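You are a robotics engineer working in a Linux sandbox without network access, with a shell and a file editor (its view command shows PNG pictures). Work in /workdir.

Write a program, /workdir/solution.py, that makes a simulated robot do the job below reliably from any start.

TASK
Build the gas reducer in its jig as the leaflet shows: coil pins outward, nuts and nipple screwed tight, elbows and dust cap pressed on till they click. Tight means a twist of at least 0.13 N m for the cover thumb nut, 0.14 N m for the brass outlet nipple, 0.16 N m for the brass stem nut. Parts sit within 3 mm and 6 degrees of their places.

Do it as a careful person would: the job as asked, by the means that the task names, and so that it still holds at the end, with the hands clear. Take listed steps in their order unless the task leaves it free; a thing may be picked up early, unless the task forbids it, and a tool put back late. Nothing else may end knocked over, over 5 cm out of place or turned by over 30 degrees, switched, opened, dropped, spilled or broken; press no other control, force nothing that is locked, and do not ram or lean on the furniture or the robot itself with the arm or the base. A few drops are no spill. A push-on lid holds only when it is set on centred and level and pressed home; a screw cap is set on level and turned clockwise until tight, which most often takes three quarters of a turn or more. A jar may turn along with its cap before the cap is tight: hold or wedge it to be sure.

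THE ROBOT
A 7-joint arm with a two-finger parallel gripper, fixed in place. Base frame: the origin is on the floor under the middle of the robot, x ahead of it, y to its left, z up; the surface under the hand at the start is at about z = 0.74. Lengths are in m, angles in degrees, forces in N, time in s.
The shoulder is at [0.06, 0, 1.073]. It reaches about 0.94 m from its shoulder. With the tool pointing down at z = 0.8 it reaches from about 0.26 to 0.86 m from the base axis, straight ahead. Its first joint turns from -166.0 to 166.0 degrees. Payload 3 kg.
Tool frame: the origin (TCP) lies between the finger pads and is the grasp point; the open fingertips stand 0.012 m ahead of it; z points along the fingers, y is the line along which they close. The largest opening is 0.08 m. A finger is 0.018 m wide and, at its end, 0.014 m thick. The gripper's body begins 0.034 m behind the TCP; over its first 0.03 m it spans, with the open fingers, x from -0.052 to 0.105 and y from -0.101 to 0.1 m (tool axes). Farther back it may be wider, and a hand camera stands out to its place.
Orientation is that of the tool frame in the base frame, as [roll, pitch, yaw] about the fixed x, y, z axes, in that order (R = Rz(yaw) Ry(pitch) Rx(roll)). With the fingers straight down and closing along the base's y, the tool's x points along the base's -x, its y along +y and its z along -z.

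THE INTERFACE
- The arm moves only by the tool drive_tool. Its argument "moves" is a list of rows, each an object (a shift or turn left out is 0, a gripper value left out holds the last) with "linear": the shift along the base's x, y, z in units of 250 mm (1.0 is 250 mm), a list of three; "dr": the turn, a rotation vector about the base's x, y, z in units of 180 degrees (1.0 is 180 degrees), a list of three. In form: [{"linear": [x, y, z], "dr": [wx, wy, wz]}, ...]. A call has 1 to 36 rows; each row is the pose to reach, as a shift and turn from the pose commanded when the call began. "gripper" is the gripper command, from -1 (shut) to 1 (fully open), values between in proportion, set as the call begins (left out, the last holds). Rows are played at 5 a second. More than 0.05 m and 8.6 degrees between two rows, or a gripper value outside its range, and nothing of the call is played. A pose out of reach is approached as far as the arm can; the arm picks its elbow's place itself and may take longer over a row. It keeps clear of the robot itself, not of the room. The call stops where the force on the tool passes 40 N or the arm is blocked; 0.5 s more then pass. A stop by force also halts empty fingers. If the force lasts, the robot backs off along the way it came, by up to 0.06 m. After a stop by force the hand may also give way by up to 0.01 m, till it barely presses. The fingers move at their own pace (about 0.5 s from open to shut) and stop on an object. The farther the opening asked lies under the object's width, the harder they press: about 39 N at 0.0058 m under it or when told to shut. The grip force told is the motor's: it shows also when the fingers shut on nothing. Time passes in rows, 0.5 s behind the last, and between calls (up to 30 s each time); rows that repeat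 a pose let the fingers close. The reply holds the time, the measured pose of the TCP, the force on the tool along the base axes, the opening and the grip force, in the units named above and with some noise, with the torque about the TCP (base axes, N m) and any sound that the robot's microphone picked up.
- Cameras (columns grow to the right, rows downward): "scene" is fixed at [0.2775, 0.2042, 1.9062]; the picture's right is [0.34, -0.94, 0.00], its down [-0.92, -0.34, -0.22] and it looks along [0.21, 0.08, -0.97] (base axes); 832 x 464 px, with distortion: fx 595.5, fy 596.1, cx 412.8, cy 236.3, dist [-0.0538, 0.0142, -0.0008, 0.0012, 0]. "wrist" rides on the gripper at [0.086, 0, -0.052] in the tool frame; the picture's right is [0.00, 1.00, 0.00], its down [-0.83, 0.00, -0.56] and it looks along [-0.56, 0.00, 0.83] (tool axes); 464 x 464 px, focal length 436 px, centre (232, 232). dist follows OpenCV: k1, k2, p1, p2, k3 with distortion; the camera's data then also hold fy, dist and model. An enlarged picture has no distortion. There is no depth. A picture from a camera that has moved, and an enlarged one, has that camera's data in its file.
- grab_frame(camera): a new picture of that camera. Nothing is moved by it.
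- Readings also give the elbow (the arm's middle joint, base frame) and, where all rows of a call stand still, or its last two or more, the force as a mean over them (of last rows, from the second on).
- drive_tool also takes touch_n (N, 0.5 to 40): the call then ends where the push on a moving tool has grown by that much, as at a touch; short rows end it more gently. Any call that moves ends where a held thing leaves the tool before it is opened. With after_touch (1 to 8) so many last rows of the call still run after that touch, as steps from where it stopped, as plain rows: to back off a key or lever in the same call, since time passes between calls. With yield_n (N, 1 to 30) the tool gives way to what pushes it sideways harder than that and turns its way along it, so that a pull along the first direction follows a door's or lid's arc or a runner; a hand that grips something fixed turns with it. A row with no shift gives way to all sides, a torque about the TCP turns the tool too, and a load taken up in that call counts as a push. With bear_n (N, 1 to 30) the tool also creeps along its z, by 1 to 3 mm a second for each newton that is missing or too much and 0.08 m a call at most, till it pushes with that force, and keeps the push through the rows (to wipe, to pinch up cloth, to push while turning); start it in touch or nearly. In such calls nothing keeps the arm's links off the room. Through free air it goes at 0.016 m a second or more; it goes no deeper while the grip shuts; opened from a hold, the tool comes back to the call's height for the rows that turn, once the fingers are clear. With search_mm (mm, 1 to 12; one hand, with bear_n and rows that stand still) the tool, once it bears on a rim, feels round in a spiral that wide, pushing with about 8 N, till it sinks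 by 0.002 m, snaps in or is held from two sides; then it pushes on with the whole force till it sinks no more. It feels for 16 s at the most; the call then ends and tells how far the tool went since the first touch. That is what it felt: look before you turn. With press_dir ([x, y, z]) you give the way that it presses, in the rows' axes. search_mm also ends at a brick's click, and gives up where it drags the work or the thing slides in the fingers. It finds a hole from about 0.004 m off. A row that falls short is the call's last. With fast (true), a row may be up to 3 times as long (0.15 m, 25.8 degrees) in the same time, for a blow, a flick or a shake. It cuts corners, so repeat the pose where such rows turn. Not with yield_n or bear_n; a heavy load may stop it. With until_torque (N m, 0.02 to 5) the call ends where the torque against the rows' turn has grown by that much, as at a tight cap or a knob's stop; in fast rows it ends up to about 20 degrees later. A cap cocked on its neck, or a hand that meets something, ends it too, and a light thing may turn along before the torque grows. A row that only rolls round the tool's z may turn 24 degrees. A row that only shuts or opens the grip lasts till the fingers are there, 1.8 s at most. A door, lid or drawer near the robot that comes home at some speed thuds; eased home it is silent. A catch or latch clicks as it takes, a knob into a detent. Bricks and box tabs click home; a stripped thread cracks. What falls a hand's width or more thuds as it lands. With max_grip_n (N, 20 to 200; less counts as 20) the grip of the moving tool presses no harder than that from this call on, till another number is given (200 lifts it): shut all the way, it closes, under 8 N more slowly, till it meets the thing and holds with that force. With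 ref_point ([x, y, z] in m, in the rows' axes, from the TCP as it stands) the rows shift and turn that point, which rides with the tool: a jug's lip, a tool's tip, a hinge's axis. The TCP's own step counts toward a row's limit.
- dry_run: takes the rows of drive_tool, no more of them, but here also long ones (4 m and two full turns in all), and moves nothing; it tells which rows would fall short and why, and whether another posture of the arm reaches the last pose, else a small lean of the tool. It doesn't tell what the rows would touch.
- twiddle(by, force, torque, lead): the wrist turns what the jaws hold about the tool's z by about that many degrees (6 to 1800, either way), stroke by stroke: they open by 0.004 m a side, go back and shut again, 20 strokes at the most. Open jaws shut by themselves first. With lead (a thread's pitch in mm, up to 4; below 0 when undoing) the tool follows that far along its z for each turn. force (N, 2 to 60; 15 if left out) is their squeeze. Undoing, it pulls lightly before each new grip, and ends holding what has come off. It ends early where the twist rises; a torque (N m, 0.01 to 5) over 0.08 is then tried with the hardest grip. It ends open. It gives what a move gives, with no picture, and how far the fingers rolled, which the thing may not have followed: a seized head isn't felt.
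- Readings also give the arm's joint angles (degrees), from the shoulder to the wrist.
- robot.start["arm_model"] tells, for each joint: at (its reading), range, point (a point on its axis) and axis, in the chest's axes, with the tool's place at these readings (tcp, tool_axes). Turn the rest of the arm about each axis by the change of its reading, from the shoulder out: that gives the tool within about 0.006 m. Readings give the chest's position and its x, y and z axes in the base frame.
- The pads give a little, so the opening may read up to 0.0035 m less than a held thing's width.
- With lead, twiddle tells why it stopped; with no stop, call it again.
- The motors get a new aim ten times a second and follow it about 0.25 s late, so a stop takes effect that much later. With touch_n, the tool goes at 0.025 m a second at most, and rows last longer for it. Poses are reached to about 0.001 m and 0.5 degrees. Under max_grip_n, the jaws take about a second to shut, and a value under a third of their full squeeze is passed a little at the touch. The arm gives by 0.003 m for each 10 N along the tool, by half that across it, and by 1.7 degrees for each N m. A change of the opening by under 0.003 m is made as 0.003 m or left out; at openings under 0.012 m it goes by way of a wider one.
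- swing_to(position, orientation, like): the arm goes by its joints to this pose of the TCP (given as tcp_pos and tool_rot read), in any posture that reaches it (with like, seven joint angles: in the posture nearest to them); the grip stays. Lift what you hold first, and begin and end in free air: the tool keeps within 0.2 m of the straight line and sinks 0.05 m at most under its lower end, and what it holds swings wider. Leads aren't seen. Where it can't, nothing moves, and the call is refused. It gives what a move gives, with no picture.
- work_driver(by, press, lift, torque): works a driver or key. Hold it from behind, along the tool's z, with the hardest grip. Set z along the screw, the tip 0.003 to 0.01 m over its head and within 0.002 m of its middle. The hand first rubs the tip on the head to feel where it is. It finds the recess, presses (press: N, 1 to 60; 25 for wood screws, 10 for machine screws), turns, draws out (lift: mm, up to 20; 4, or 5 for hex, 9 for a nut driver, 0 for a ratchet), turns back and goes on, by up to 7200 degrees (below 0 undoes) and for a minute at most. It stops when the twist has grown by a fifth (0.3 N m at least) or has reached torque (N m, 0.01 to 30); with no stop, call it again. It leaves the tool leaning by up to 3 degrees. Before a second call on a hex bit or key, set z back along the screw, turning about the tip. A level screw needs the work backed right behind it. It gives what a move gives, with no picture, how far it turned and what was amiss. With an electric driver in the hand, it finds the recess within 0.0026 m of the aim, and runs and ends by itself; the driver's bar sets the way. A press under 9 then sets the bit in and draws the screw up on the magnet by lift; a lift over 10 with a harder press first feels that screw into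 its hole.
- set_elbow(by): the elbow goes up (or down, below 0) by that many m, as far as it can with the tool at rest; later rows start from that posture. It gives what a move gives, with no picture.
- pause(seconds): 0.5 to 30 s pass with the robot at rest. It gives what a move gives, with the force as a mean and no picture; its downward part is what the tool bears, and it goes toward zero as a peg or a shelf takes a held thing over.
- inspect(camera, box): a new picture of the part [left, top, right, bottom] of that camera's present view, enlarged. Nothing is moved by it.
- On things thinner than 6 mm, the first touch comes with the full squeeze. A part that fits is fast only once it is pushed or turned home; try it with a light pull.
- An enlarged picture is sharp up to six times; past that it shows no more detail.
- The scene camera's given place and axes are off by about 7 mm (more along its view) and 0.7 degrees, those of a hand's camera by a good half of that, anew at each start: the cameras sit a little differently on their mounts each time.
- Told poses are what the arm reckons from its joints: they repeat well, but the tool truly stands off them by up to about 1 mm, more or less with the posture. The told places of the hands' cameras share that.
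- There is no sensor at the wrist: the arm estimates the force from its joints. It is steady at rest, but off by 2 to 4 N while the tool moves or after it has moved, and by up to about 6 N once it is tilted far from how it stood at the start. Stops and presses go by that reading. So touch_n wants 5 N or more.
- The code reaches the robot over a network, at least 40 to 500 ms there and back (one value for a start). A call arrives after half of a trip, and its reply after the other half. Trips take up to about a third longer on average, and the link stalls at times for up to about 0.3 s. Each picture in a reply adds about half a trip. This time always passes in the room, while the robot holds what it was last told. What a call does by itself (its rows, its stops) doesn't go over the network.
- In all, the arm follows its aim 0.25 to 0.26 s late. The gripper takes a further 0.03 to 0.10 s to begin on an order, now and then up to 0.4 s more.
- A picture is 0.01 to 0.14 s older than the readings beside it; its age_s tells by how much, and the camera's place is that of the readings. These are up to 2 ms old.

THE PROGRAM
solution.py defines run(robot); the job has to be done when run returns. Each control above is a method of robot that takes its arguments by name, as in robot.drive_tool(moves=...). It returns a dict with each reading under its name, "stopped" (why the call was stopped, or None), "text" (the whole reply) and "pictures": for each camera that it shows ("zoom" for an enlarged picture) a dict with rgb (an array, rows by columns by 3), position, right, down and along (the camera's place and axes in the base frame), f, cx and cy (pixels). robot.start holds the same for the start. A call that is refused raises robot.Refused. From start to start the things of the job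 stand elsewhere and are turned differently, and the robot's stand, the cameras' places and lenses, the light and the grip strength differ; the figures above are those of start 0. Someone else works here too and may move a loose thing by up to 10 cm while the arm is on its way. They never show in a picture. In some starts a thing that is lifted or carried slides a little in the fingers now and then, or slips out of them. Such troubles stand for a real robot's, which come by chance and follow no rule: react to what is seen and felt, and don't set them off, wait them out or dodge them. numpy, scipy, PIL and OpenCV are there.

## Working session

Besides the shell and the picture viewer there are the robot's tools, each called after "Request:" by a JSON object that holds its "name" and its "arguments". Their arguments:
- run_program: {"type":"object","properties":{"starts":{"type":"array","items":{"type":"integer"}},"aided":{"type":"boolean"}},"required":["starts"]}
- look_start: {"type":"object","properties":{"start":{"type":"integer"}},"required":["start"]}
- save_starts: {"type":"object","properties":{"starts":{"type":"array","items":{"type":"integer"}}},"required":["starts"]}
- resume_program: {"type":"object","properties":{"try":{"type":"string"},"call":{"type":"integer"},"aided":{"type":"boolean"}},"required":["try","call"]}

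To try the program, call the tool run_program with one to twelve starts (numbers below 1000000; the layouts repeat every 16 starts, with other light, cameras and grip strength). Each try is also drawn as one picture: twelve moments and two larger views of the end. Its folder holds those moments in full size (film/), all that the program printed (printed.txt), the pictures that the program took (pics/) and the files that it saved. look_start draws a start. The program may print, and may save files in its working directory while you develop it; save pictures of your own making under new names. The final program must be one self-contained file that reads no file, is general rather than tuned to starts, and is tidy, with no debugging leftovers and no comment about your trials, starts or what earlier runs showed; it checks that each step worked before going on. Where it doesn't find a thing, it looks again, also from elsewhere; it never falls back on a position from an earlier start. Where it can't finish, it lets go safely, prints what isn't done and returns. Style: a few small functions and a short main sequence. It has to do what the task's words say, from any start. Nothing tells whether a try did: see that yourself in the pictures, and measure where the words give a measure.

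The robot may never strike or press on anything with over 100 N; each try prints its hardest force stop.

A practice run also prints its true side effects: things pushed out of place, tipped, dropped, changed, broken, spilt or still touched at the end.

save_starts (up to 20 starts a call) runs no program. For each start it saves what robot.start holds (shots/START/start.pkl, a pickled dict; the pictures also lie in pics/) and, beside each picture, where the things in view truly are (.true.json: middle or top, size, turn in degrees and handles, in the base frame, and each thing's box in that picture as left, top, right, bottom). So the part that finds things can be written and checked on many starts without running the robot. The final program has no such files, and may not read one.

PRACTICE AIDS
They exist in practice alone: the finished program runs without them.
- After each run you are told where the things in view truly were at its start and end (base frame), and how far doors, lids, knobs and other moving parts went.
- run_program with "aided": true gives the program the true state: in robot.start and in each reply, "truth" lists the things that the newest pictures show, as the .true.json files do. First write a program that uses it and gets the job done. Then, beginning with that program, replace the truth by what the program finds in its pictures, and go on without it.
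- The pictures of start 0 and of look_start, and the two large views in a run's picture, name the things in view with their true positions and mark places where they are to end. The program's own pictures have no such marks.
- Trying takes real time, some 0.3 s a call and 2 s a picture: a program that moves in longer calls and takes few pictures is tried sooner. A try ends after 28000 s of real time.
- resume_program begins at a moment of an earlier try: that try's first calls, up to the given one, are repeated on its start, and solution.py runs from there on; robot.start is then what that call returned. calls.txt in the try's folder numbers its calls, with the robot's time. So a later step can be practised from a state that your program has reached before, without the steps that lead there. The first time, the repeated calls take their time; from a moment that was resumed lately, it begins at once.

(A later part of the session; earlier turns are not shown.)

```bash
cd /workdir; cat dev/base0.py dev/tools.py dev/meas.py dev/sheet.py dev/fitjig.py dev/fitparts.py; cat solution.py | tail -50
```

```text
import numpy as np, pickle, cv2, json
from scipy.spatial.transform import Rotation as Rot

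def rot_of(r): return Rot.from_euler('xyz', r['tool_rot'], degrees=True).as_matrix()
def Rz(a): return Rot.from_euler('z', a, degrees=True).as_matrix()
def Ry(a): return Rot.from_euler('y', a, degrees=True).as_matrix()
def Rx(a): return Rot.from_euler('x', a, degrees=True).as_matrix()
DOWN=np.diag([-1.,1,-1])
def down(yaw=0,pitch=0): return Rz(yaw)@Ry(pitch)@DOWN
class Arm:
    def __init__(s,robot):
        s.r=robot; s.last=robot.start; s.n=0
    @property
    def p(s): return np.array(s.last['tcp_pos'],float)
    @property
    def R(s): return rot_of(s.last)
    def go(s,p,R=None,step=0.045,**kw):
        R=s.R if R is None else R
        d=np.array(p)-s.p; w=Rot.from_matrix(R@s.R.T).as_rotvec(degrees=True)
        n=int(max(1,np.ceil(np.linalg.norm(d)/step),np.ceil(np.linalg.norm(w)/8.3)))
        rows=[dict(linear=(d*k/n/.25).tolist(),dr=(w*k/n/180).tolist()) for k in range(1,n+1)]
        s.last=s.r.drive_tool(moves=rows[:36],**kw)
        return s.last
    def save(s,name,r):
        pickle.dump(r,open(name+'.pkl','wb'))
        for k,v in r.get('pictures',{}).items():
            cv2.imwrite(f'{name}_{k}.png',v['rgb'][...,::-1])
CAMP=np.array([0.086,0,-0.052]); CAMA=np.array([-0.5625,0,0.8268])
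def view_pose(target,yaw,pitch,dist):
    R=down(yaw,pitch)
    return np.array(target)-R@(CAMP+CAMA*dist),R
def mosaic(robot,name,n=3,box=(0,0,464,464)):
    w=(box[2]-box[0])/n; out=[]
    r=robot.grab_frame(camera='wrist')
    for j in range(n):
      for i in range(n):
        z=robot.inspect(camera='wrist',box=[box[0]+i*w,box[1]+j*w,box[0]+i*w+w,box[1]+j*w+w]); out.append(z['pictures']['zoom'])
    pickle.dump(dict(full=r,tiles=out),open(name+'.pkl','wb'))
    cv2.imwrite(name+'.png',np.vstack([np.hstack([out[j*n+i]['rgb'] for i in range(n)]) for j in range(n)])[...,::-1])
    return r
def ray(c,u,v):
    x,y=(u-c['cx'])/c['f'],(v-c['cy'])/c.get('fy',c['f'])
    if 'dist' in c:
        x,y=cv2.undistortPoints(np.array([[[x,y]]],float),np.eye(3),np.array(c['dist'],float)).ravel()
    return np.array(c['along'])+x*np.array(c['right'])+y*np.array(c['down'])
def on_plane(c,u,v,z):
    d=ray(c,u,v); p=np.array(c['position']); return p+d*(z-p[2])/d[2]
def proj(c,P):
    d=np.array(P)-c['position']; z=d@c['along']
    return np.stack([c['cx']+c['f']*(d@c['right'])/z,c['cy']+c['f']*(d@c['down'])/z],-1)
def zoom_at(robot,cam,P,half):
    u,v=proj(cam,P); h=half*cam['f']/((np.array(P)-cam['position'])@cam['along'])
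    h=min(h,231); u=np.clip(u,h,464-h); v=np.clip(v,h,464-h)
    return robot.inspect(camera='wrist',box=[float(u-h),float(v-h),float(u+h),float(v+h)])
import sys,pickle; sys.path.insert(0,'/workdir/dev')
from lib import *
from sheet import sheet
def mosaic_view(path,n=4,corr=np.eye(4)):
    d=pickle.load(open(path,'rb')); t=d['tiles']; c=dict(t[n+1]); c['cx']=c['cy']=232*n
    c['rgb']=np.vstack([np.hstack([t[j*n+i]['rgb'] for i in range(n)]) for j in range(n)]); return View(c,corr)
def overlay(view,shape,seen,s=1,gain=1.3,im=None,col=(0,255,255)):
    if im is None:
        im=np.clip(view.rgb[...,::-1]*gain,0,255).astype(np.uint8); im=cv2.resize(im,None,fx=s,fy=s,interpolation=cv2.INTER_CUBIC)
    p,t=view.visible(shape,seen)
    if len(p):
      for u in view.pixels(apply(seen,p)): cv2.circle(im,tuple(np.round(((u+.5)*s-.5)*8).astype(int)),9,col,-1,cv2.LINE_AA,3)
    return im
def dimfit(views,make,D,seen,spread,widths,free=None,sig=1.0,x0=None):
    """make(D)->shape (or list per view); seen(i,x)->pose in camera."""
    keys=[k for k in D if free is None or k in free]; D0=dict(D); n=len(spread)
    x=np.zeros(n+len(keys)); 
    if x0 is not None: x[:n]=x0
    prior=np.diag(1/np.square(list(spread)+[sig]*len(keys)))
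    cur=lambda x:{**D0,**{k:D0[k]+x[n+j] for j,k in enumerate(keys)}}
    for width in widths:
        terms=[]; shapes=[make(cur(x+d)) for d in 1e-3*np.eye(len(x))[n:]]; shape=make(cur(x))
        for i,v in enumerate(views):
            S=seen(i,x[:n]); eye=inv(S)[:3,3]; P,T=shape.edges(eye)
            m=edge_marks(v,shape,S,2.5*width)
            if not m: continue
            pts,pix,nor,off,w,sc=m
            keep=v.shows(v.pixels(apply(S,P))); keep[keep]=~shape.hides(P[keep],eye)
            mv=[v.pixels(apply(seen(i,x[:n]+d),pts))-pix for d in 1e-3*np.eye(n)]
            for sh in shapes:
                Q=sh.edges(eye)[0]
                mv.append(v.pixels(apply(S,Q[keep]))-pix if len(Q)==len(P) else 0*pix)
            terms.append((np.einsum('kni,ni->nk',mv,nor)/1e-3,off,w,max(.7,width*sc)))
        step=np.zeros(len(x))
        for _ in range(8):
            A,b,M=prior.copy(),-prior@x,[]
            for J,off,w,bl in terms:
                pull=w*np.exp(-.5*((off-(J@step)[:,None])/bl)**2); M.append(pull.max(1).mean())
                pull/=(pull.sum(1,keepdims=True)+.15)*(2*bl)**2
                A+=J.T@(J*pull.sum(1,keepdims=True)); b+=J.T@(pull*off).sum(1)
            step=np.linalg.solve(A,b)
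        x=x+step
    print('match',np.round(M,2),'x',np.round(x[:n],2))
    sd=np.sqrt(np.diag(np.linalg.inv(A)))[n:]
    print(', '.join(f'{k}={v:.2f}'+('?' if k in keys and sd[keys.index(k)]>.1 else '') for k,v in cur(x).items()))
    return x[:n],cur(x)
from tools import *
CAL=nudge([1.59,-0.91,-4.85,0.16,-0.03,0.01])
def vw(n): return View(pickle.load(open(f'/workdir/runs/005_start0/{n}_zoom.pkl'.replace('_zoom',''),'rb'))['pictures']['zoom'],CAL)
def tri(obs):
    A=np.zeros((3,3));b=np.zeros(3)
    for v,uv in obs:
        e=v.pose[:3,3]; d=unit(v.on_level(463-np.array(uv)%464,740)-e);M=np.eye(3)-np.outer(d,d);A+=M;b+=M@e
    return np.linalg.solve(A,b)-[0,0,740]
def T(n,a,b): return tri([(vw(n+'0'),a),(vw(n+'1'),b)])
def L(n,a,z): return vw(n).on_level(463-np.array(a)%464,740+z)-[0,0,740]
if __name__=='__main__':
    np.set_printoptions(precision=1,suppress=True)
    print('nut',T('nut',(1167,207),(1633,123)))
    print('seat',T('seat',(1178,198),(1640,120)))
    print('snut',T('snut',(1100,1251),(1452,1134)))
    print('cap',T('cap',(1130,829),(1475,608)))
    print('coil',T('coil',(248,642),(733,589)), T('coil',(142,813),(550,620)),T('coil',(175,821),(552,638)),T('coil',(268,843),(555,690)))
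    print('lever nub',T('lever',(240,221),(701,201)),'ends',T('lever',(130,381),(523,192)),T('lever',(179,404),(511,216)),T('lever',(302,47),(893,218)))
    print('sw',T('swasher',(247,676),(708,671)),'peg',T('swasher',(250,673),(708,655)))
    print('cw',T('cwasher',(1177,680),(1635,673)),'peg',T('cwasher',(1177,677),(1635,648)))
    for a,b in [((60,1193),(617,1091)),((187,1139),(701,1129)),((290,1095),(798,1174)),((303,1199),(671,1205)),((395,1154),(773,1263)),((348,1030),(927,1195))]: print('block',T('block',a,b))
    print('dia',T('dia',(1164,690),(1627,676)),[L('dia0',a,2) for a in[(1078,523),(1338,607),(1254,873),(985,782)]])
    print('cover',T('cover',(230,1146),(699,1123)),[L('cover0',a,3) for a in[(273,984),(431,1193),(200,1357),(52,1132)]])
    print('gasket',[L('gasket0',a,13.5) for a in[(1052,994),(1326,1044),(1279,1325),(994,1270)]])
    print('elbow top',T('elbow',(194,352),(544,227)), 'barb end',L('elbow1',(745,325),9))
    print('nipple',L('nipple0',(78,160),8),L('nipple0',(303,430),9),L('nipple1',(517,303),9))
    print('strainer',T('strainer',(287,806),(744,760)))
import sys,cv2,numpy as np
def sheet(files,out,cols=4,size=464,flip=False,labels=None):
    ims=[]
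    for n,f in enumerate(files):
        im=cv2.imread(f) if isinstance(f,str) else f
        if im is None: im=np.zeros((size,size,3),np.uint8)
        s=size/max(im.shape[:2]); im=cv2.resize(im,None,fx=s,fy=s,interpolation=cv2.INTER_AREA if s<1 else cv2.INTER_CUBIC)
        if flip: im=im[::-1,::-1]
        c=np.zeros((size,size,3),np.uint8); c[:im.shape[0],:im.shape[1]]=im[:size,:size]
        t=labels[n] if labels else (f.split('/')[-1][:-4] if isinstance(f,str) else str(n))
        cv2.putText(c,t,(3,14),0,.5,(0,255,255),1); ims.append(c)
    while len(ims)%cols: ims.append(np.zeros_like(ims[0]))
    cv2.imwrite(out,np.vstack([np.hstack(ims[i:i+cols]) for i in range(0,len(ims),cols)]))
if __name__=='__main__':
    sheet(sys.argv[4:],sys.argv[1],int(sys.argv[2]),int(sys.argv[3]))
from tools import *
V=[mosaic_view(f'/workdir/runs/004_start0/j{k}.pkl') for k in (0,1,2,3,5)]
D=dict(R=68,Ri=58,H=54.5,c=.5,floor=24.7,S=52.33,pr=9,sr=3,sh=69.7,sc=1,pegx=29.7,pegr=4.5,pegh=34.2,pegc=1.1,seatx=-32,seatr=10.2,seath=32.6,seatc=.5,seati=5.2,seatic=.9,
 inx=92.8,inR=17.5,inH=40.3,inc=.5,br=11.2,bh=52.6,bc=.6,bi=6.5,bic=1,py=-96.9,wx=45.5,wr=13.8,wh=44.5,wc=.4,wi=7.3,wic=.9,orr=16.6,oh=46,oc=.3,ow=12.9,ol=44.5,oi=8.2,oic=.9,mh=32,
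 stx=-99.8,str=6.2,sth=84.5,stc=2,st2=4.5,st2h=94.8,st2c=1.2,sb=46,px=122.5,py0=-129.4,py1=88,ph=6,fx0=-15.8,fx1=-4.1,fy0=6.9,fy1=11.5,fh=53,fs=44.3,boltx=108,bolty0=-115.2,bolty1=73.4,boltr=6.3,bolth=7)
def make(D):
    g=type('g',(),D)
    def top(r,h,c,b): return [(r,b),(r,h-c),(r-c,h)]
    def hole(r,h,c,b): return [(r,b),(r,h-c),(r+c,h)]
    L=[lathe(top(g.R,g.H,g.c,6),[(g.Ri,g.floor),(g.Ri,g.H)]),block((-g.px,g.px),(g.py0,g.py1),(0,g.ph)),
       lathe(top(g.pegr,g.pegh,g.pegc,g.floor),x=g.pegx),lathe(top(g.seatr,g.seath,g.seatc,g.floor),hole(g.seati,g.seath,g.seatic,g.floor),x=g.seatx),
       lathe(top(g.inR,g.inH,g.inc,6),x=g.inx),lathe(top(g.br,g.bh,g.bc,g.inH),hole(g.bi,g.bh,g.bic,g.inH),x=g.inx),
       lathe(top(g.orr,g.oh,g.oc,g.mh),hole(g.oi,g.ol,g.oic,g.mh)+[(g.ow,g.ol),(g.ow,g.oh)],y=g.py),
       lathe(top(g.str,g.sth,g.stc,g.sb)+top(g.st2,g.st2h,g.st2c,g.sth),x=g.stx),
       block((-60,60),(-112,-62),(6,g.mh)).plain(),block((-122,-60),(-22,22),(6,g.sb)).plain(),block((60,80),(-12,12),(6,31)).plain()]
    for s in(-1,1):
        L+=[lathe(top(g.wr,g.wh,g.wc,g.mh),hole(g.wi,g.wh,g.wic,g.mh),x=s*g.wx,y=g.py)]
        L+=[block((g.fx0,g.fx1),sorted((s*g.fy0,s*g.fy1)),(g.floor,g.fs))]
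        for a,b in((g.fx0,g.fx0+2.5),(g.fx1-2.5,g.fx1)): L+=[block((a,b),sorted((s*g.fy0,s*g.fy1)),(g.fs,g.fh))]
        for t in(-1,1):
            L+=[lathe(top(g.pr,g.H,.5,6)+top(g.sr,g.sh,g.sc,g.H),x=s*g.S,y=t*g.S)]
        for y in (g.bolty0,g.bolty1): L+=[lathe([(g.boltr,6),(g.boltr,g.bolth)],x=s*g.boltx,y=y),lathe([(4.8,6),(4.8,11)],x=s*g.boltx,y=y).plain()]
    return join(L)
J0=shift(497.03,424.66,740)@turn(z=-44.96)

X=[]
for i,v in enumerate(V):
    x,m=fit([(v,make(D),lambda x:inv(v.pose)@J0@nudge(x))],[3,3,3,1,1,1],[2.5,1.5,1,.6,.4,.3]); print(np.round(x,2),m); X.append(inv(v.pose)@J0@nudge(x))
def seen(i,x): return X[i]@nudge(x[6*i:6*i+6])
x,D=dimfit(V,make,D,seen,[1,1,1,.5,.5,.5]*5,[.4,.3,.2,.2,.12,.12,.08],free=[k for k in D if k not in('H','S')])
pickle.dump(([seen(i,x) for i in range(5)],[v.told for v in V],D),open('/workdir/dev/jig.pkl','wb'))
for i in range(5): cv2.imwrite(f'/workdir/pics/ov{i}.png',overlay(V[i],make(D),seen(i,x)))
from scipy.optimize import least_squares
S=[seen(i,x) for i in range(5)]
def res(y):
    out=[]
    for v,s in zip(V,S):
        s=s.copy(); s[:3,3]*=y[12]
        E=inv(J0@nudge(y[:6]))@v.told@nudge(y[6:12])@s
        out+=list(E[:3,3])+list(turn_of(E)*2)
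    return out
r=least_squares(res,[0]*12+[1]); print(np.round(r.x,4)); print(np.round(np.reshape(r.fun,(5,6)),2))
from meas import *
def top(r,h,c,b): return [(r,b),(r,h-c),(r-c,h)]
def both(r,b,h,c,c0=None): c0=c if c0 is None else c0; return [(r-c0,b),(r,b+c0),(r,h-c),(r-c,h)]
def G(D): return type('g',(),D)
def nut(D): g=G(D); return lathe([(g.r0,0),(g.r0,g.h0)]+both(g.r,g.h0,g.h,g.c),[(g.ri,0),(g.ri,g.h)])
def seat(D): g=G(D); return lathe([(g.r0-g.c0,0),(g.r0,g.c0),(g.r0,g.h0)]+both(g.r,g.h0,g.h,g.c),[(g.ri,g.h-.1),(g.ri,g.h)])
def cap(D): g=G(D); return lathe([(g.r,0)]+top(g.r,g.h0,g.c,0)[1:]+both(g.r,g.h0,g.h,g.c))
def wash(D): g=G(D); return lathe(both(g.r,g.b,g.h,g.c),[(g.ri,g.b),(g.ri,g.h)])+lathe([(g.pr0,20),(g.pr0,g.b)]+top(g.pr,g.ph,g.pc,g.b))
def strainer(D): g=G(D); return lathe(both(g.r,0,g.h,g.c))
def lugs(g): return join(lathe([(g.lr,g.lb),(g.lr,g.lt)],[(g.li,g.lb),(g.li,g.lt)],x=s*g.S,y=t*g.S) for s in(-1,1) for t in(-1,1))
def gasket(D): g=G(D); return lathe([(g.R,g.lb),(g.R,g.lt)],[(g.Ri,g.lb),(g.Ri,g.lt)])+lugs(g)
def dia(D): g=G(D); return lathe([(g.R,g.lb),(g.R,g.lt),(g.r1,g.lt),(g.r1,g.h1)]+top(g.r,g.h,g.c,g.h1))+lugs(g)
def cover(D): g=G(D); return lathe([(g.R,g.lb),(g.R,g.lt),(g.r1,g.lt)])+lathe([(g.r1,g.lt),(42,13),(g.r,g.h1)]).plain()+lathe(top(g.r,g.h,g.c,g.h1)+[(g.r2,g.h),(g.r2,g.h2)])+lugs(g)
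def lever(D): g=G(D); return block((g.x0,g.x1),(-g.w,g.w),(0,g.t))+lathe(top(g.r,g.h,g.c,g.t))+lathe([(g.pr,-g.pl),(g.pr,g.pl)]).at(shift(g.px,0,g.pz)@turn(x=90))
def coil(D): g=G(D); return block((g.x0,g.x1),(-g.w,g.w),(0,g.t))+lathe([(g.r,g.t),(g.r,g.h)],[(g.ri,g.t),(g.ri,g.h)])+join(block((g.p0,g.x0),sorted((s*g.y0,s*g.y1)),(g.z0,g.z1)) for s in(-1,1))
def spring(D): g=G(D); return one(Spring(g.r,g.h,g.n,g.w))
def elbow(D):
    g=G(D); barb=[(g.br,g.r-3)]
    for k in range(3): a=g.b0+k*g.bp; barb+=[(g.br,a),(g.rr,a),(g.rr,a+g.bw),(g.br,a+g.bw)]
    barb+=[(g.br,g.bl-g.bc),(g.br-g.bc,g.bl)]
    return lathe([(g.r0-g.c0,0),(g.r0,g.c0),(g.r0,g.o0),(g.r0,g.o1),(g.r0,g.h0)]+both(g.r,g.h0,g.h,g.c,g.c1))+lathe(barb,[(g.bi,15),(g.bi,g.bl)]).at(shift(z=g.bz)@turn(y=90))
def nipple(D):
    g=G(D); return lathe([(g.r0-g.c0,0),(g.r0,g.c0),(g.r0,g.h0)],[(g.ri,0),(g.ri,g.h0)])+lathe([(g.hr,g.h0),(g.hr,g.h1)])+lathe([(g.r,g.h1),(g.r,g.b0),(g.br,g.b1),(g.br,g.b2),(g.r1,g.h)],[(g.ri,g.h1),(g.ri,g.h)])
lie=lambda x,y,z,yaw,roll=0: shift(x,y,740+z)@turn(z=yaw)@turn(y=90)@turn(z=roll)
up=lambda x,y,yaw=0: shift(x,y,740)@turn(z=yaw)
UP=[1,1,.3,.01,.01,2]; ANY=[1,1,.7,2,2,2]
J=dict(
nut=(nut,dict(r0=7,h0=4,r=9.8,h=16,c=.7,ri=3.3),up(389.2,231.5),UP,['h']),
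snut=(nut,dict(r0=9,h0=4,r=11.8,h=16,c=.7,ri=4.3),up(901.1,149),UP,['h']),
seat=(seat,dict(r0=4.9,c0=.8,h0=9,r=8,h=18,c=.8,ri=2.4),up(690,-10.9),UP,[]),
cap=(cap,dict(r=13.8,h0=21.5,h=24,c=.7),up(494.7,112.9),UP,[]),
swasher=(wash,dict(r=12,b=29,h=31,c=.5,ri=6.3,pr0=8,pr=5.8,ph=33,pc=.7),up(675,230),UP,[]),
cwasher=(wash,dict(r=12.5,b=29,h=31,c=.5,ri=8.6,pr0=10,pr=8,ph=33.5,pc=.7),up(636.8,266.8),UP,[]),
strainer=(strainer,dict(r=6,h=30,c=1.2),lie(642.2,410,6,45),ANY,[]),
gasket=(gasket,dict(R=68,Ri=58,lb=12,lt=13.5,lr=9,li=3.4,S=53.03),up(220.7,483.9,-35),UP,['S']),
dia=(dia,dict(R=68,lb=0,lt=1.5,lr=9,li=3.4,S=53.03,r1=36,h1=3,r=6.6,h=15,c=1),up(341,605.6,-47.8),UP,['S']),
cover=(cover,dict(R=68,lb=0,lt=3,lr=9,li=3.4,S=53.03,r1=60,h1=17,r=15,h=27,c=1.5,r2=10.5,h2=27.5),up(162.3,707.3,-62.2),UP,['S']),
lever=(lever,dict(x0=-40,x1=40,w=5.6,t=8,r=2.5,h=12,c=.5,pr=1.4,pl=13,px=-10,pz=4),up(605.8,79.7,161),UP,[]),
coil=(coil,dict(x0=-20,x1=20,w=17.5,t=39,r=11,h=39.5,ri=6.1,p0=-31,y0=5,y1=11,z0=28,z1=29),up(460,168.6,7),UP,[]),
nspring=(spring,dict(r=6,h=18,n=5,w=.8),up(505,212,70),[1,1,.3,.01,.01,20],['n']),
wspring=(spring,dict(r=8.6,h=20,n=4.5,w=.85),up(541,250,120),[1,1,.3,.01,.01,20],['n']),
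elbow=(elbow,dict(r=11,r0=7,c0=1,o0=4.5,o1=6.5,h0=12,h=42,c=2,c1=2,bz=30,br=7.5,rr=8.2,b0=21,bp=5.5,bw=1.4,bl=36,bc=1,bi=5.2),lie(877.5,312.8,11,216,90),ANY,[]),
nipple=(nipple,dict(r0=8,c0=.8,h0=11,ri=5.5,hr=11.5,h1=19,r=7.9,b0=54,br=8.7,b1=57,b2=60,r1=7.8,h=62),lie(355.6,255.5,9.5,77),ANY,[]),
)
if __name__=='__main__':
  ims=[]
  for name in sys.argv[1:]:
    make,D,P,sp,fixed=J[name]; V=[vw(name+'0'),vw(name+'1')]; print('==',name)
    if name=='elbow' : P=max([P,P@turn(z=180)],key=lambda Q:-norm(apply(Q,[36,0,30])[:2]-[872.9,263.4]))
    big=name in('gasket','dia','cover')
    def seen(i,x): return inv(V[i].pose)@shift(*(x[6:9]*(i-.5)))@shift(*x[:3])@P@np.vstack([np.hstack([P[:3,:3].T@turn(*x[3:6])[:3,:3]@P[:3,:3],np.zeros((3,1))]),[0,0,0,1]])
    sp=list(sp)+[.3,.3,.1]
    x,_=dimfit(V,make,D,seen,sp,[2,1.5,1,.7,.5],free=[])
    x,D=dimfit(V,make,D,seen,sp,[.7,.5,.4,.3,.2,.2,.12,.12,.08],free=[k for k in D if k not in fixed],x0=x)
    ims+=[overlay(V[i],make(D),seen(i,x)) for i in(0,1)]
  sheet(ims,'/workdir/pics/ov.png',flip=True)
    w=(box[2]-box[0])/n; out=[]
    r=robot.grab_frame(camera='wrist')
    for j in range(n):
      for i in range(n):
        z=robot.inspect(camera='wrist',box=[box[0]+i*w,box[1]+j*w,box[0]+i*w+w,box[1]+j*w+w]); out.append(z['pictures']['zoom'])
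    pickle.dump(dict(full=r,tiles=out),open(name+'.pkl','wb'))
    cv2.imwrite(name+'.png',np.vstack([np.hstack([out[j*n+i]['rgb'] for i in range(n)]) for j in range(n)])[...,::-1])
    return r
def ray(c,u,v):
    x,y=(u-c['cx'])/c['f'],(v-c['cy'])/c.get('fy',c['f'])
    if 'dist' in c:
        x,y=cv2.undistortPoints(np.array([[[x,y]]],float),np.eye(3),np.array(c['dist'],float)).ravel()
    return np.array(c['along'])+x*np.array(c['right'])+y*np.array(c['down'])
def on_plane(c,u,v,z):
    d=ray(c,u,v); p=np.array(c['position']); return p+d*(z-p[2])/d[2]
def proj(c,P):
    d=np.array(P)-c['position']; z=d@c['along']
    return np.stack([c['cx']+c['f']*(d@c['right'])/z,c['cy']+c['f']*(d@c['down'])/z],-1)
def zoom_at(robot,cam,P,half):
    u,v=proj(cam,P); h=half*cam['f']/((np.array(P)-cam['position'])@cam['along'])
    h=min(h,231); u=np.clip(u,h,464-h); v=np.clip(v,h,464-h)
    return robot.inspect(camera='wrist',box=[float(u-h),float(v-h),float(u+h),float(v+h)])
def run(robot):
    A=Arm(robot)
    def show(t,r): print(t,r['stopped'],r['time'],r['tcp_pos'],r['tool_rot'],r['contact_force'],r.get('mean force'),r['finger_gap'],r['gripper_force'],r['joint angles'])
    g=np.array([.62,.0,.80]); R=down(0)
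    A.go([.62,0,.95],R); show('go',A.go(g,R))
    for k in range(3): A.last=robot.pause(seconds=.5); show('p',A.last)
    for k in range(3):
        show('fix',A.go(g,R)); A.last=robot.pause(seconds=.5); show('p',A.last)
    for d in ([.0002,0,0],[.0002,0,0],[-.0002,0,0],[-.0002,0,0],[0,.0005,0],[0,-.0005,0]):
        r=robot.drive_tool(moves=[dict(linear=(np.array(d)/.25).tolist())]*3); show(d,r)
    A.last=r
    for k in range(6):
        r=A.go(A.p-[0,0,.005],None,step=.0025); show('dn',r)
    r=A.go(A.p-[0,0,.03],None,step=.002,touch_n=6,gripper=-.5); show('touch',r); print(r['text'])
    A.last=robot.pause(seconds=.5); show('p',A.last)
    show('up',A.go(A.p+[0,0,.005]))
    r=A.go(A.p-[0,0,.010],None,step=.0005,touch_n=5); show('touch',r)
    show('up',A.go(A.p+[0,0,.005]))
    r=A.go(A.p-[0,0,.010],None,step=.005,touch_n=5); show('touch',r)
    show('up',A.go(A.p+[0,0,.002]))
    r=robot.drive_tool(moves=[dict(linear=[0,0,0])]*10,bear_n=10); show('bear',r); print(r['text']); A.last=r
    show('up',A.go(A.p+[0,0,.15]))
    for yaw in (0,90,180,90,0,-90):
        show(('yaw',yaw),A.go(g+[0,0,.1],down(yaw)))
        show('tilt',A.go(g+[0,0,.1],down(yaw,-50)))
        A.last=robot.set_elbow(by=.2); show('elb',A.last); print(A.last['text'][:100])
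        show('back',A.go(g+[0,0,.1],down(yaw)))
        A.last=robot.set_elbow(by=.2); show('elb',A.last)
```

View /workdir/start0/pics/000_scene.png

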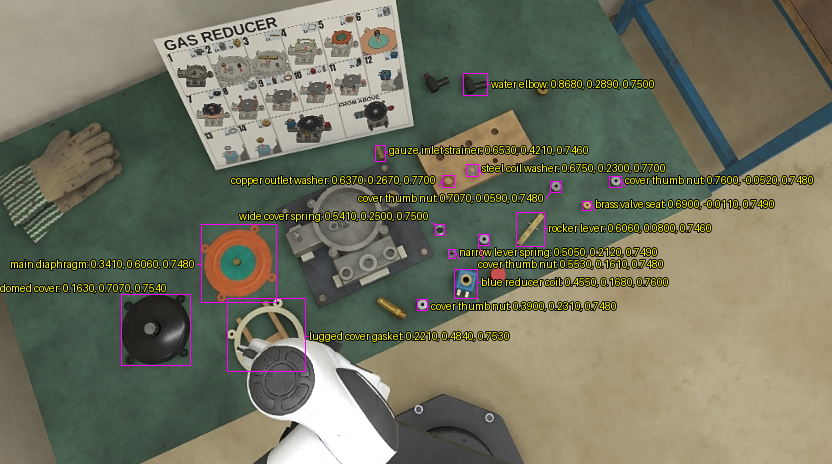

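```bash
cd /workdir; ls pics runs runs/004_start0 runs/005_start0 | head -150; python3 - <<'E'
import json
d=json.load(open('shots/0/pics/000_scene.true.json')) if __import__('os').path.exists('shots/0/pics/000_scene.true.json') else None
print(type(d)); print(json.dumps(d)[:3000])
E
ls shots/0 shots/0/pics
```

```text
pics:
all0.png
all1.png
hand.png
leaf.png
ov.png
ov0.png
ov1.png
ov2.png
ov3.png
ov4.png
p1.png
p2.png
p3.png

runs:
002_start0
003_start0
004_start0
005_start0
006_start3
007_start3
008_start0

runs/004_start0:
calls.txt
film
film.png
j0.pkl
j0.png
j1.pkl
j1.png
j2.pkl
j2.png
j3.pkl
j3.png
j4.pkl
j4.png
j5.pkl
j5.png
pics
printed.txt
solution.py

runs/005_start0:
block0.pkl
block0_zoom.png
block1.pkl
block1_zoom.png
calls.txt
cap0.pkl
cap0_zoom.png
cap1.pkl
cap1_zoom.png
coil0.pkl
coil0_zoom.png
coil1.pkl
coil1_zoom.png
cover0.pkl
cover0_zoom.png
cover1.pkl
cover1_zoom.png
cwasher0.pkl
cwasher0_zoom.png
cwasher1.pkl
cwasher1_zoom.png
dia0.pkl
dia0_zoom.png
dia1.pkl
dia1_zoom.png
elbow0.pkl
elbow0_zoom.png
elbow1.pkl
elbow1_zoom.png
elbow20.pkl
elbow20_zoom.png
elbow21.pkl
elbow21_zoom.png
film
film.png
gasket0.pkl
gasket0_zoom.png
gasket1.pkl
gasket1_zoom.png
lever0.pkl
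lever0_zoom.png
lever1.pkl
lever1_zoom.png
nipple0.pkl
nipple0_zoom.png
nipple1.pkl
nipple1_zoom.png
nspring0.pkl
nspring0_zoom.png
nspring1.pkl
nspring1_zoom.png
nut0.pkl
nut0_zoom.png
nut1.pkl
nut1_zoom.png
pics
printed.txt
seat0.pkl
seat0_zoom.png
seat1.pkl
seat1_zoom.png
snut0.pkl
snut0_zoom.png
snut1.pkl
snut1_zoom.png
solution.py
strainer0.pkl
strainer0_zoom.png
strainer1.pkl
strainer1_zoom.png
swasher0.pkl
swasher0_zoom.png
swasher1.pkl
swasher1_zoom.png
wspring0.pkl
wspring0_zoom.png
wspring1.pkl
wspring1_zoom.png
<class 'dict'>
{"time_s": 0.0, "things": [{"name": "brass valve seat", "centre": [0.69, -0.011, 0.749], "size": [0.016, 0.016, 0.018], "yaw": 5.0, "tilt": 0, "foot_top_z": [0.74, 0.758], "box": [582, 201, 591, 210]}, {"name": "narrow lever spring", "centre": [0.505, 0.212, 0.749], "size": [0.014, 0.014, 0.018], "yaw": 70.0, "tilt": 0, "foot_top_z": [0.74, 0.758], "box": [448, 249, 455, 258]}, {"name": "rocker lever", "centre": [0.606, 0.08, 0.746], "size": [0.08, 0.026, 0.012], "yaw": 161.0, "tilt": 0, "foot_top_z": [0.74, 0.752], "box": [516, 212, 544, 246]}, {"name": "lugged cover gasket", "centre": [0.221, 0.484, 0.753], "size": [0.136, 0.136, 0.002], "yaw": -35.0, "tilt": 0, "foot_top_z": [0.752, 0.753], "box": [227, 298, 305, 371]}, {"name": "main diaphragm", "centre": [0.341, 0.606, 0.748], "size": [0.136, 0.136, 0.016], "yaw": -48.0, "tilt": 0, "foot_top_z": [0.74, 0.756], "box": [201, 224, 276, 302]}, {"name": "wide cover spring", "centre": [0.541, 0.25, 0.75], "size": [0.019, 0.019, 0.02], "yaw": 120.0, "tilt": 0, "foot_top_z": [0.74, 0.76], "box": [435, 224, 444, 235]}, {"name": "domed cover", "centre": [0.163, 0.707, 0.754], "size": [0.136, 0.136, 0.028], "yaw": -62.0, "tilt": 0, "foot_top_z": [0.74, 0.768], "box": [121, 294, 190, 365]}, {"name":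 "copper outlet washer", "centre": [0.637, 0.267, 0.77], "size": [0.025, 0.025, 0.002], "yaw": -44.0, "tilt": 0, "foot_top_z": [0.769, 0.771], "box": [442, 175, 454, 187]}, {"name": "gauze inlet strainer", "centre": [0.653, 0.421, 0.746], "size": [0.012, 0.012, 0.03], "yaw": 135.0, "tilt": 90, "foot_top_z": [0.737, 0.754], "box": [375, 145, 385, 161]}, {"name": "blue reducer coil", "centre": [0.455, 0.168, 0.76], "size": [0.036, 0.051, 0.04], "yaw": -83.0, "tilt": 0, "foot_top_z": [0.74, 0.779], "box": [454, 269, 477, 298]}, {"name": "steel coil washer", "centre": [0.675, 0.23, 0.77], "size": [0.024, 0.024, 0.002], "yaw": -44.0, "tilt": 0, "foot_top_z": [0.769, 0.771], "box": [466, 164, 478, 176]}, {"name": "cover thumb nut", "centre": [0.39, 0.231, 0.748], "size": [0.02, 0.02, 0.016], "yaw": 50.0, "tilt": 0, "foot_top_z": [0.74, 0.756], "box": [417, 299, 427, 310]}, {"name": "cover thumb nut", "centre": [0.76, -0.052, 0.748], "size": [0.02, 0.02, 0.016], "yaw": -18.0, "tilt": 0, "foot_top_z": [0.74, 0.756], "box": [609, 176, 621, 187]}, {"name": "cover thumb nut", "centre": [0.707, 0.059, 0.748], "size": [0.02, 0.02, 0.016], "yaw": 162.0, "tilt": 0, "foot_top_z": [0.74, 0.756], "box": [550, 181, 561, 192]}, {"name": "cover thumb nut", "centre": [0.553, 0.161, 0.748], "size": [0.02, 0.02, 0.016], "yaw": 99.0, "tilt": 0, "foot_top_z": [0.74, 0.756], "box": [478, 234, 489, 245]}, {"name": "water elbow", "centre": [0.868, 0.289, 0.75], "size": [0.022, 0.047, 0.042], "yaw": -54.0, "tilt": 90, "foot_top_z": [0.737, 0.763], "box": [463, 73, 487, 95]}]}
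shots/0:
pics
start.pkl

shots/0/pics:
000_scene.json
000_scene.png
000_scene.true.json
000_wrist.json
000_wrist.png
000_wrist.true.json
```

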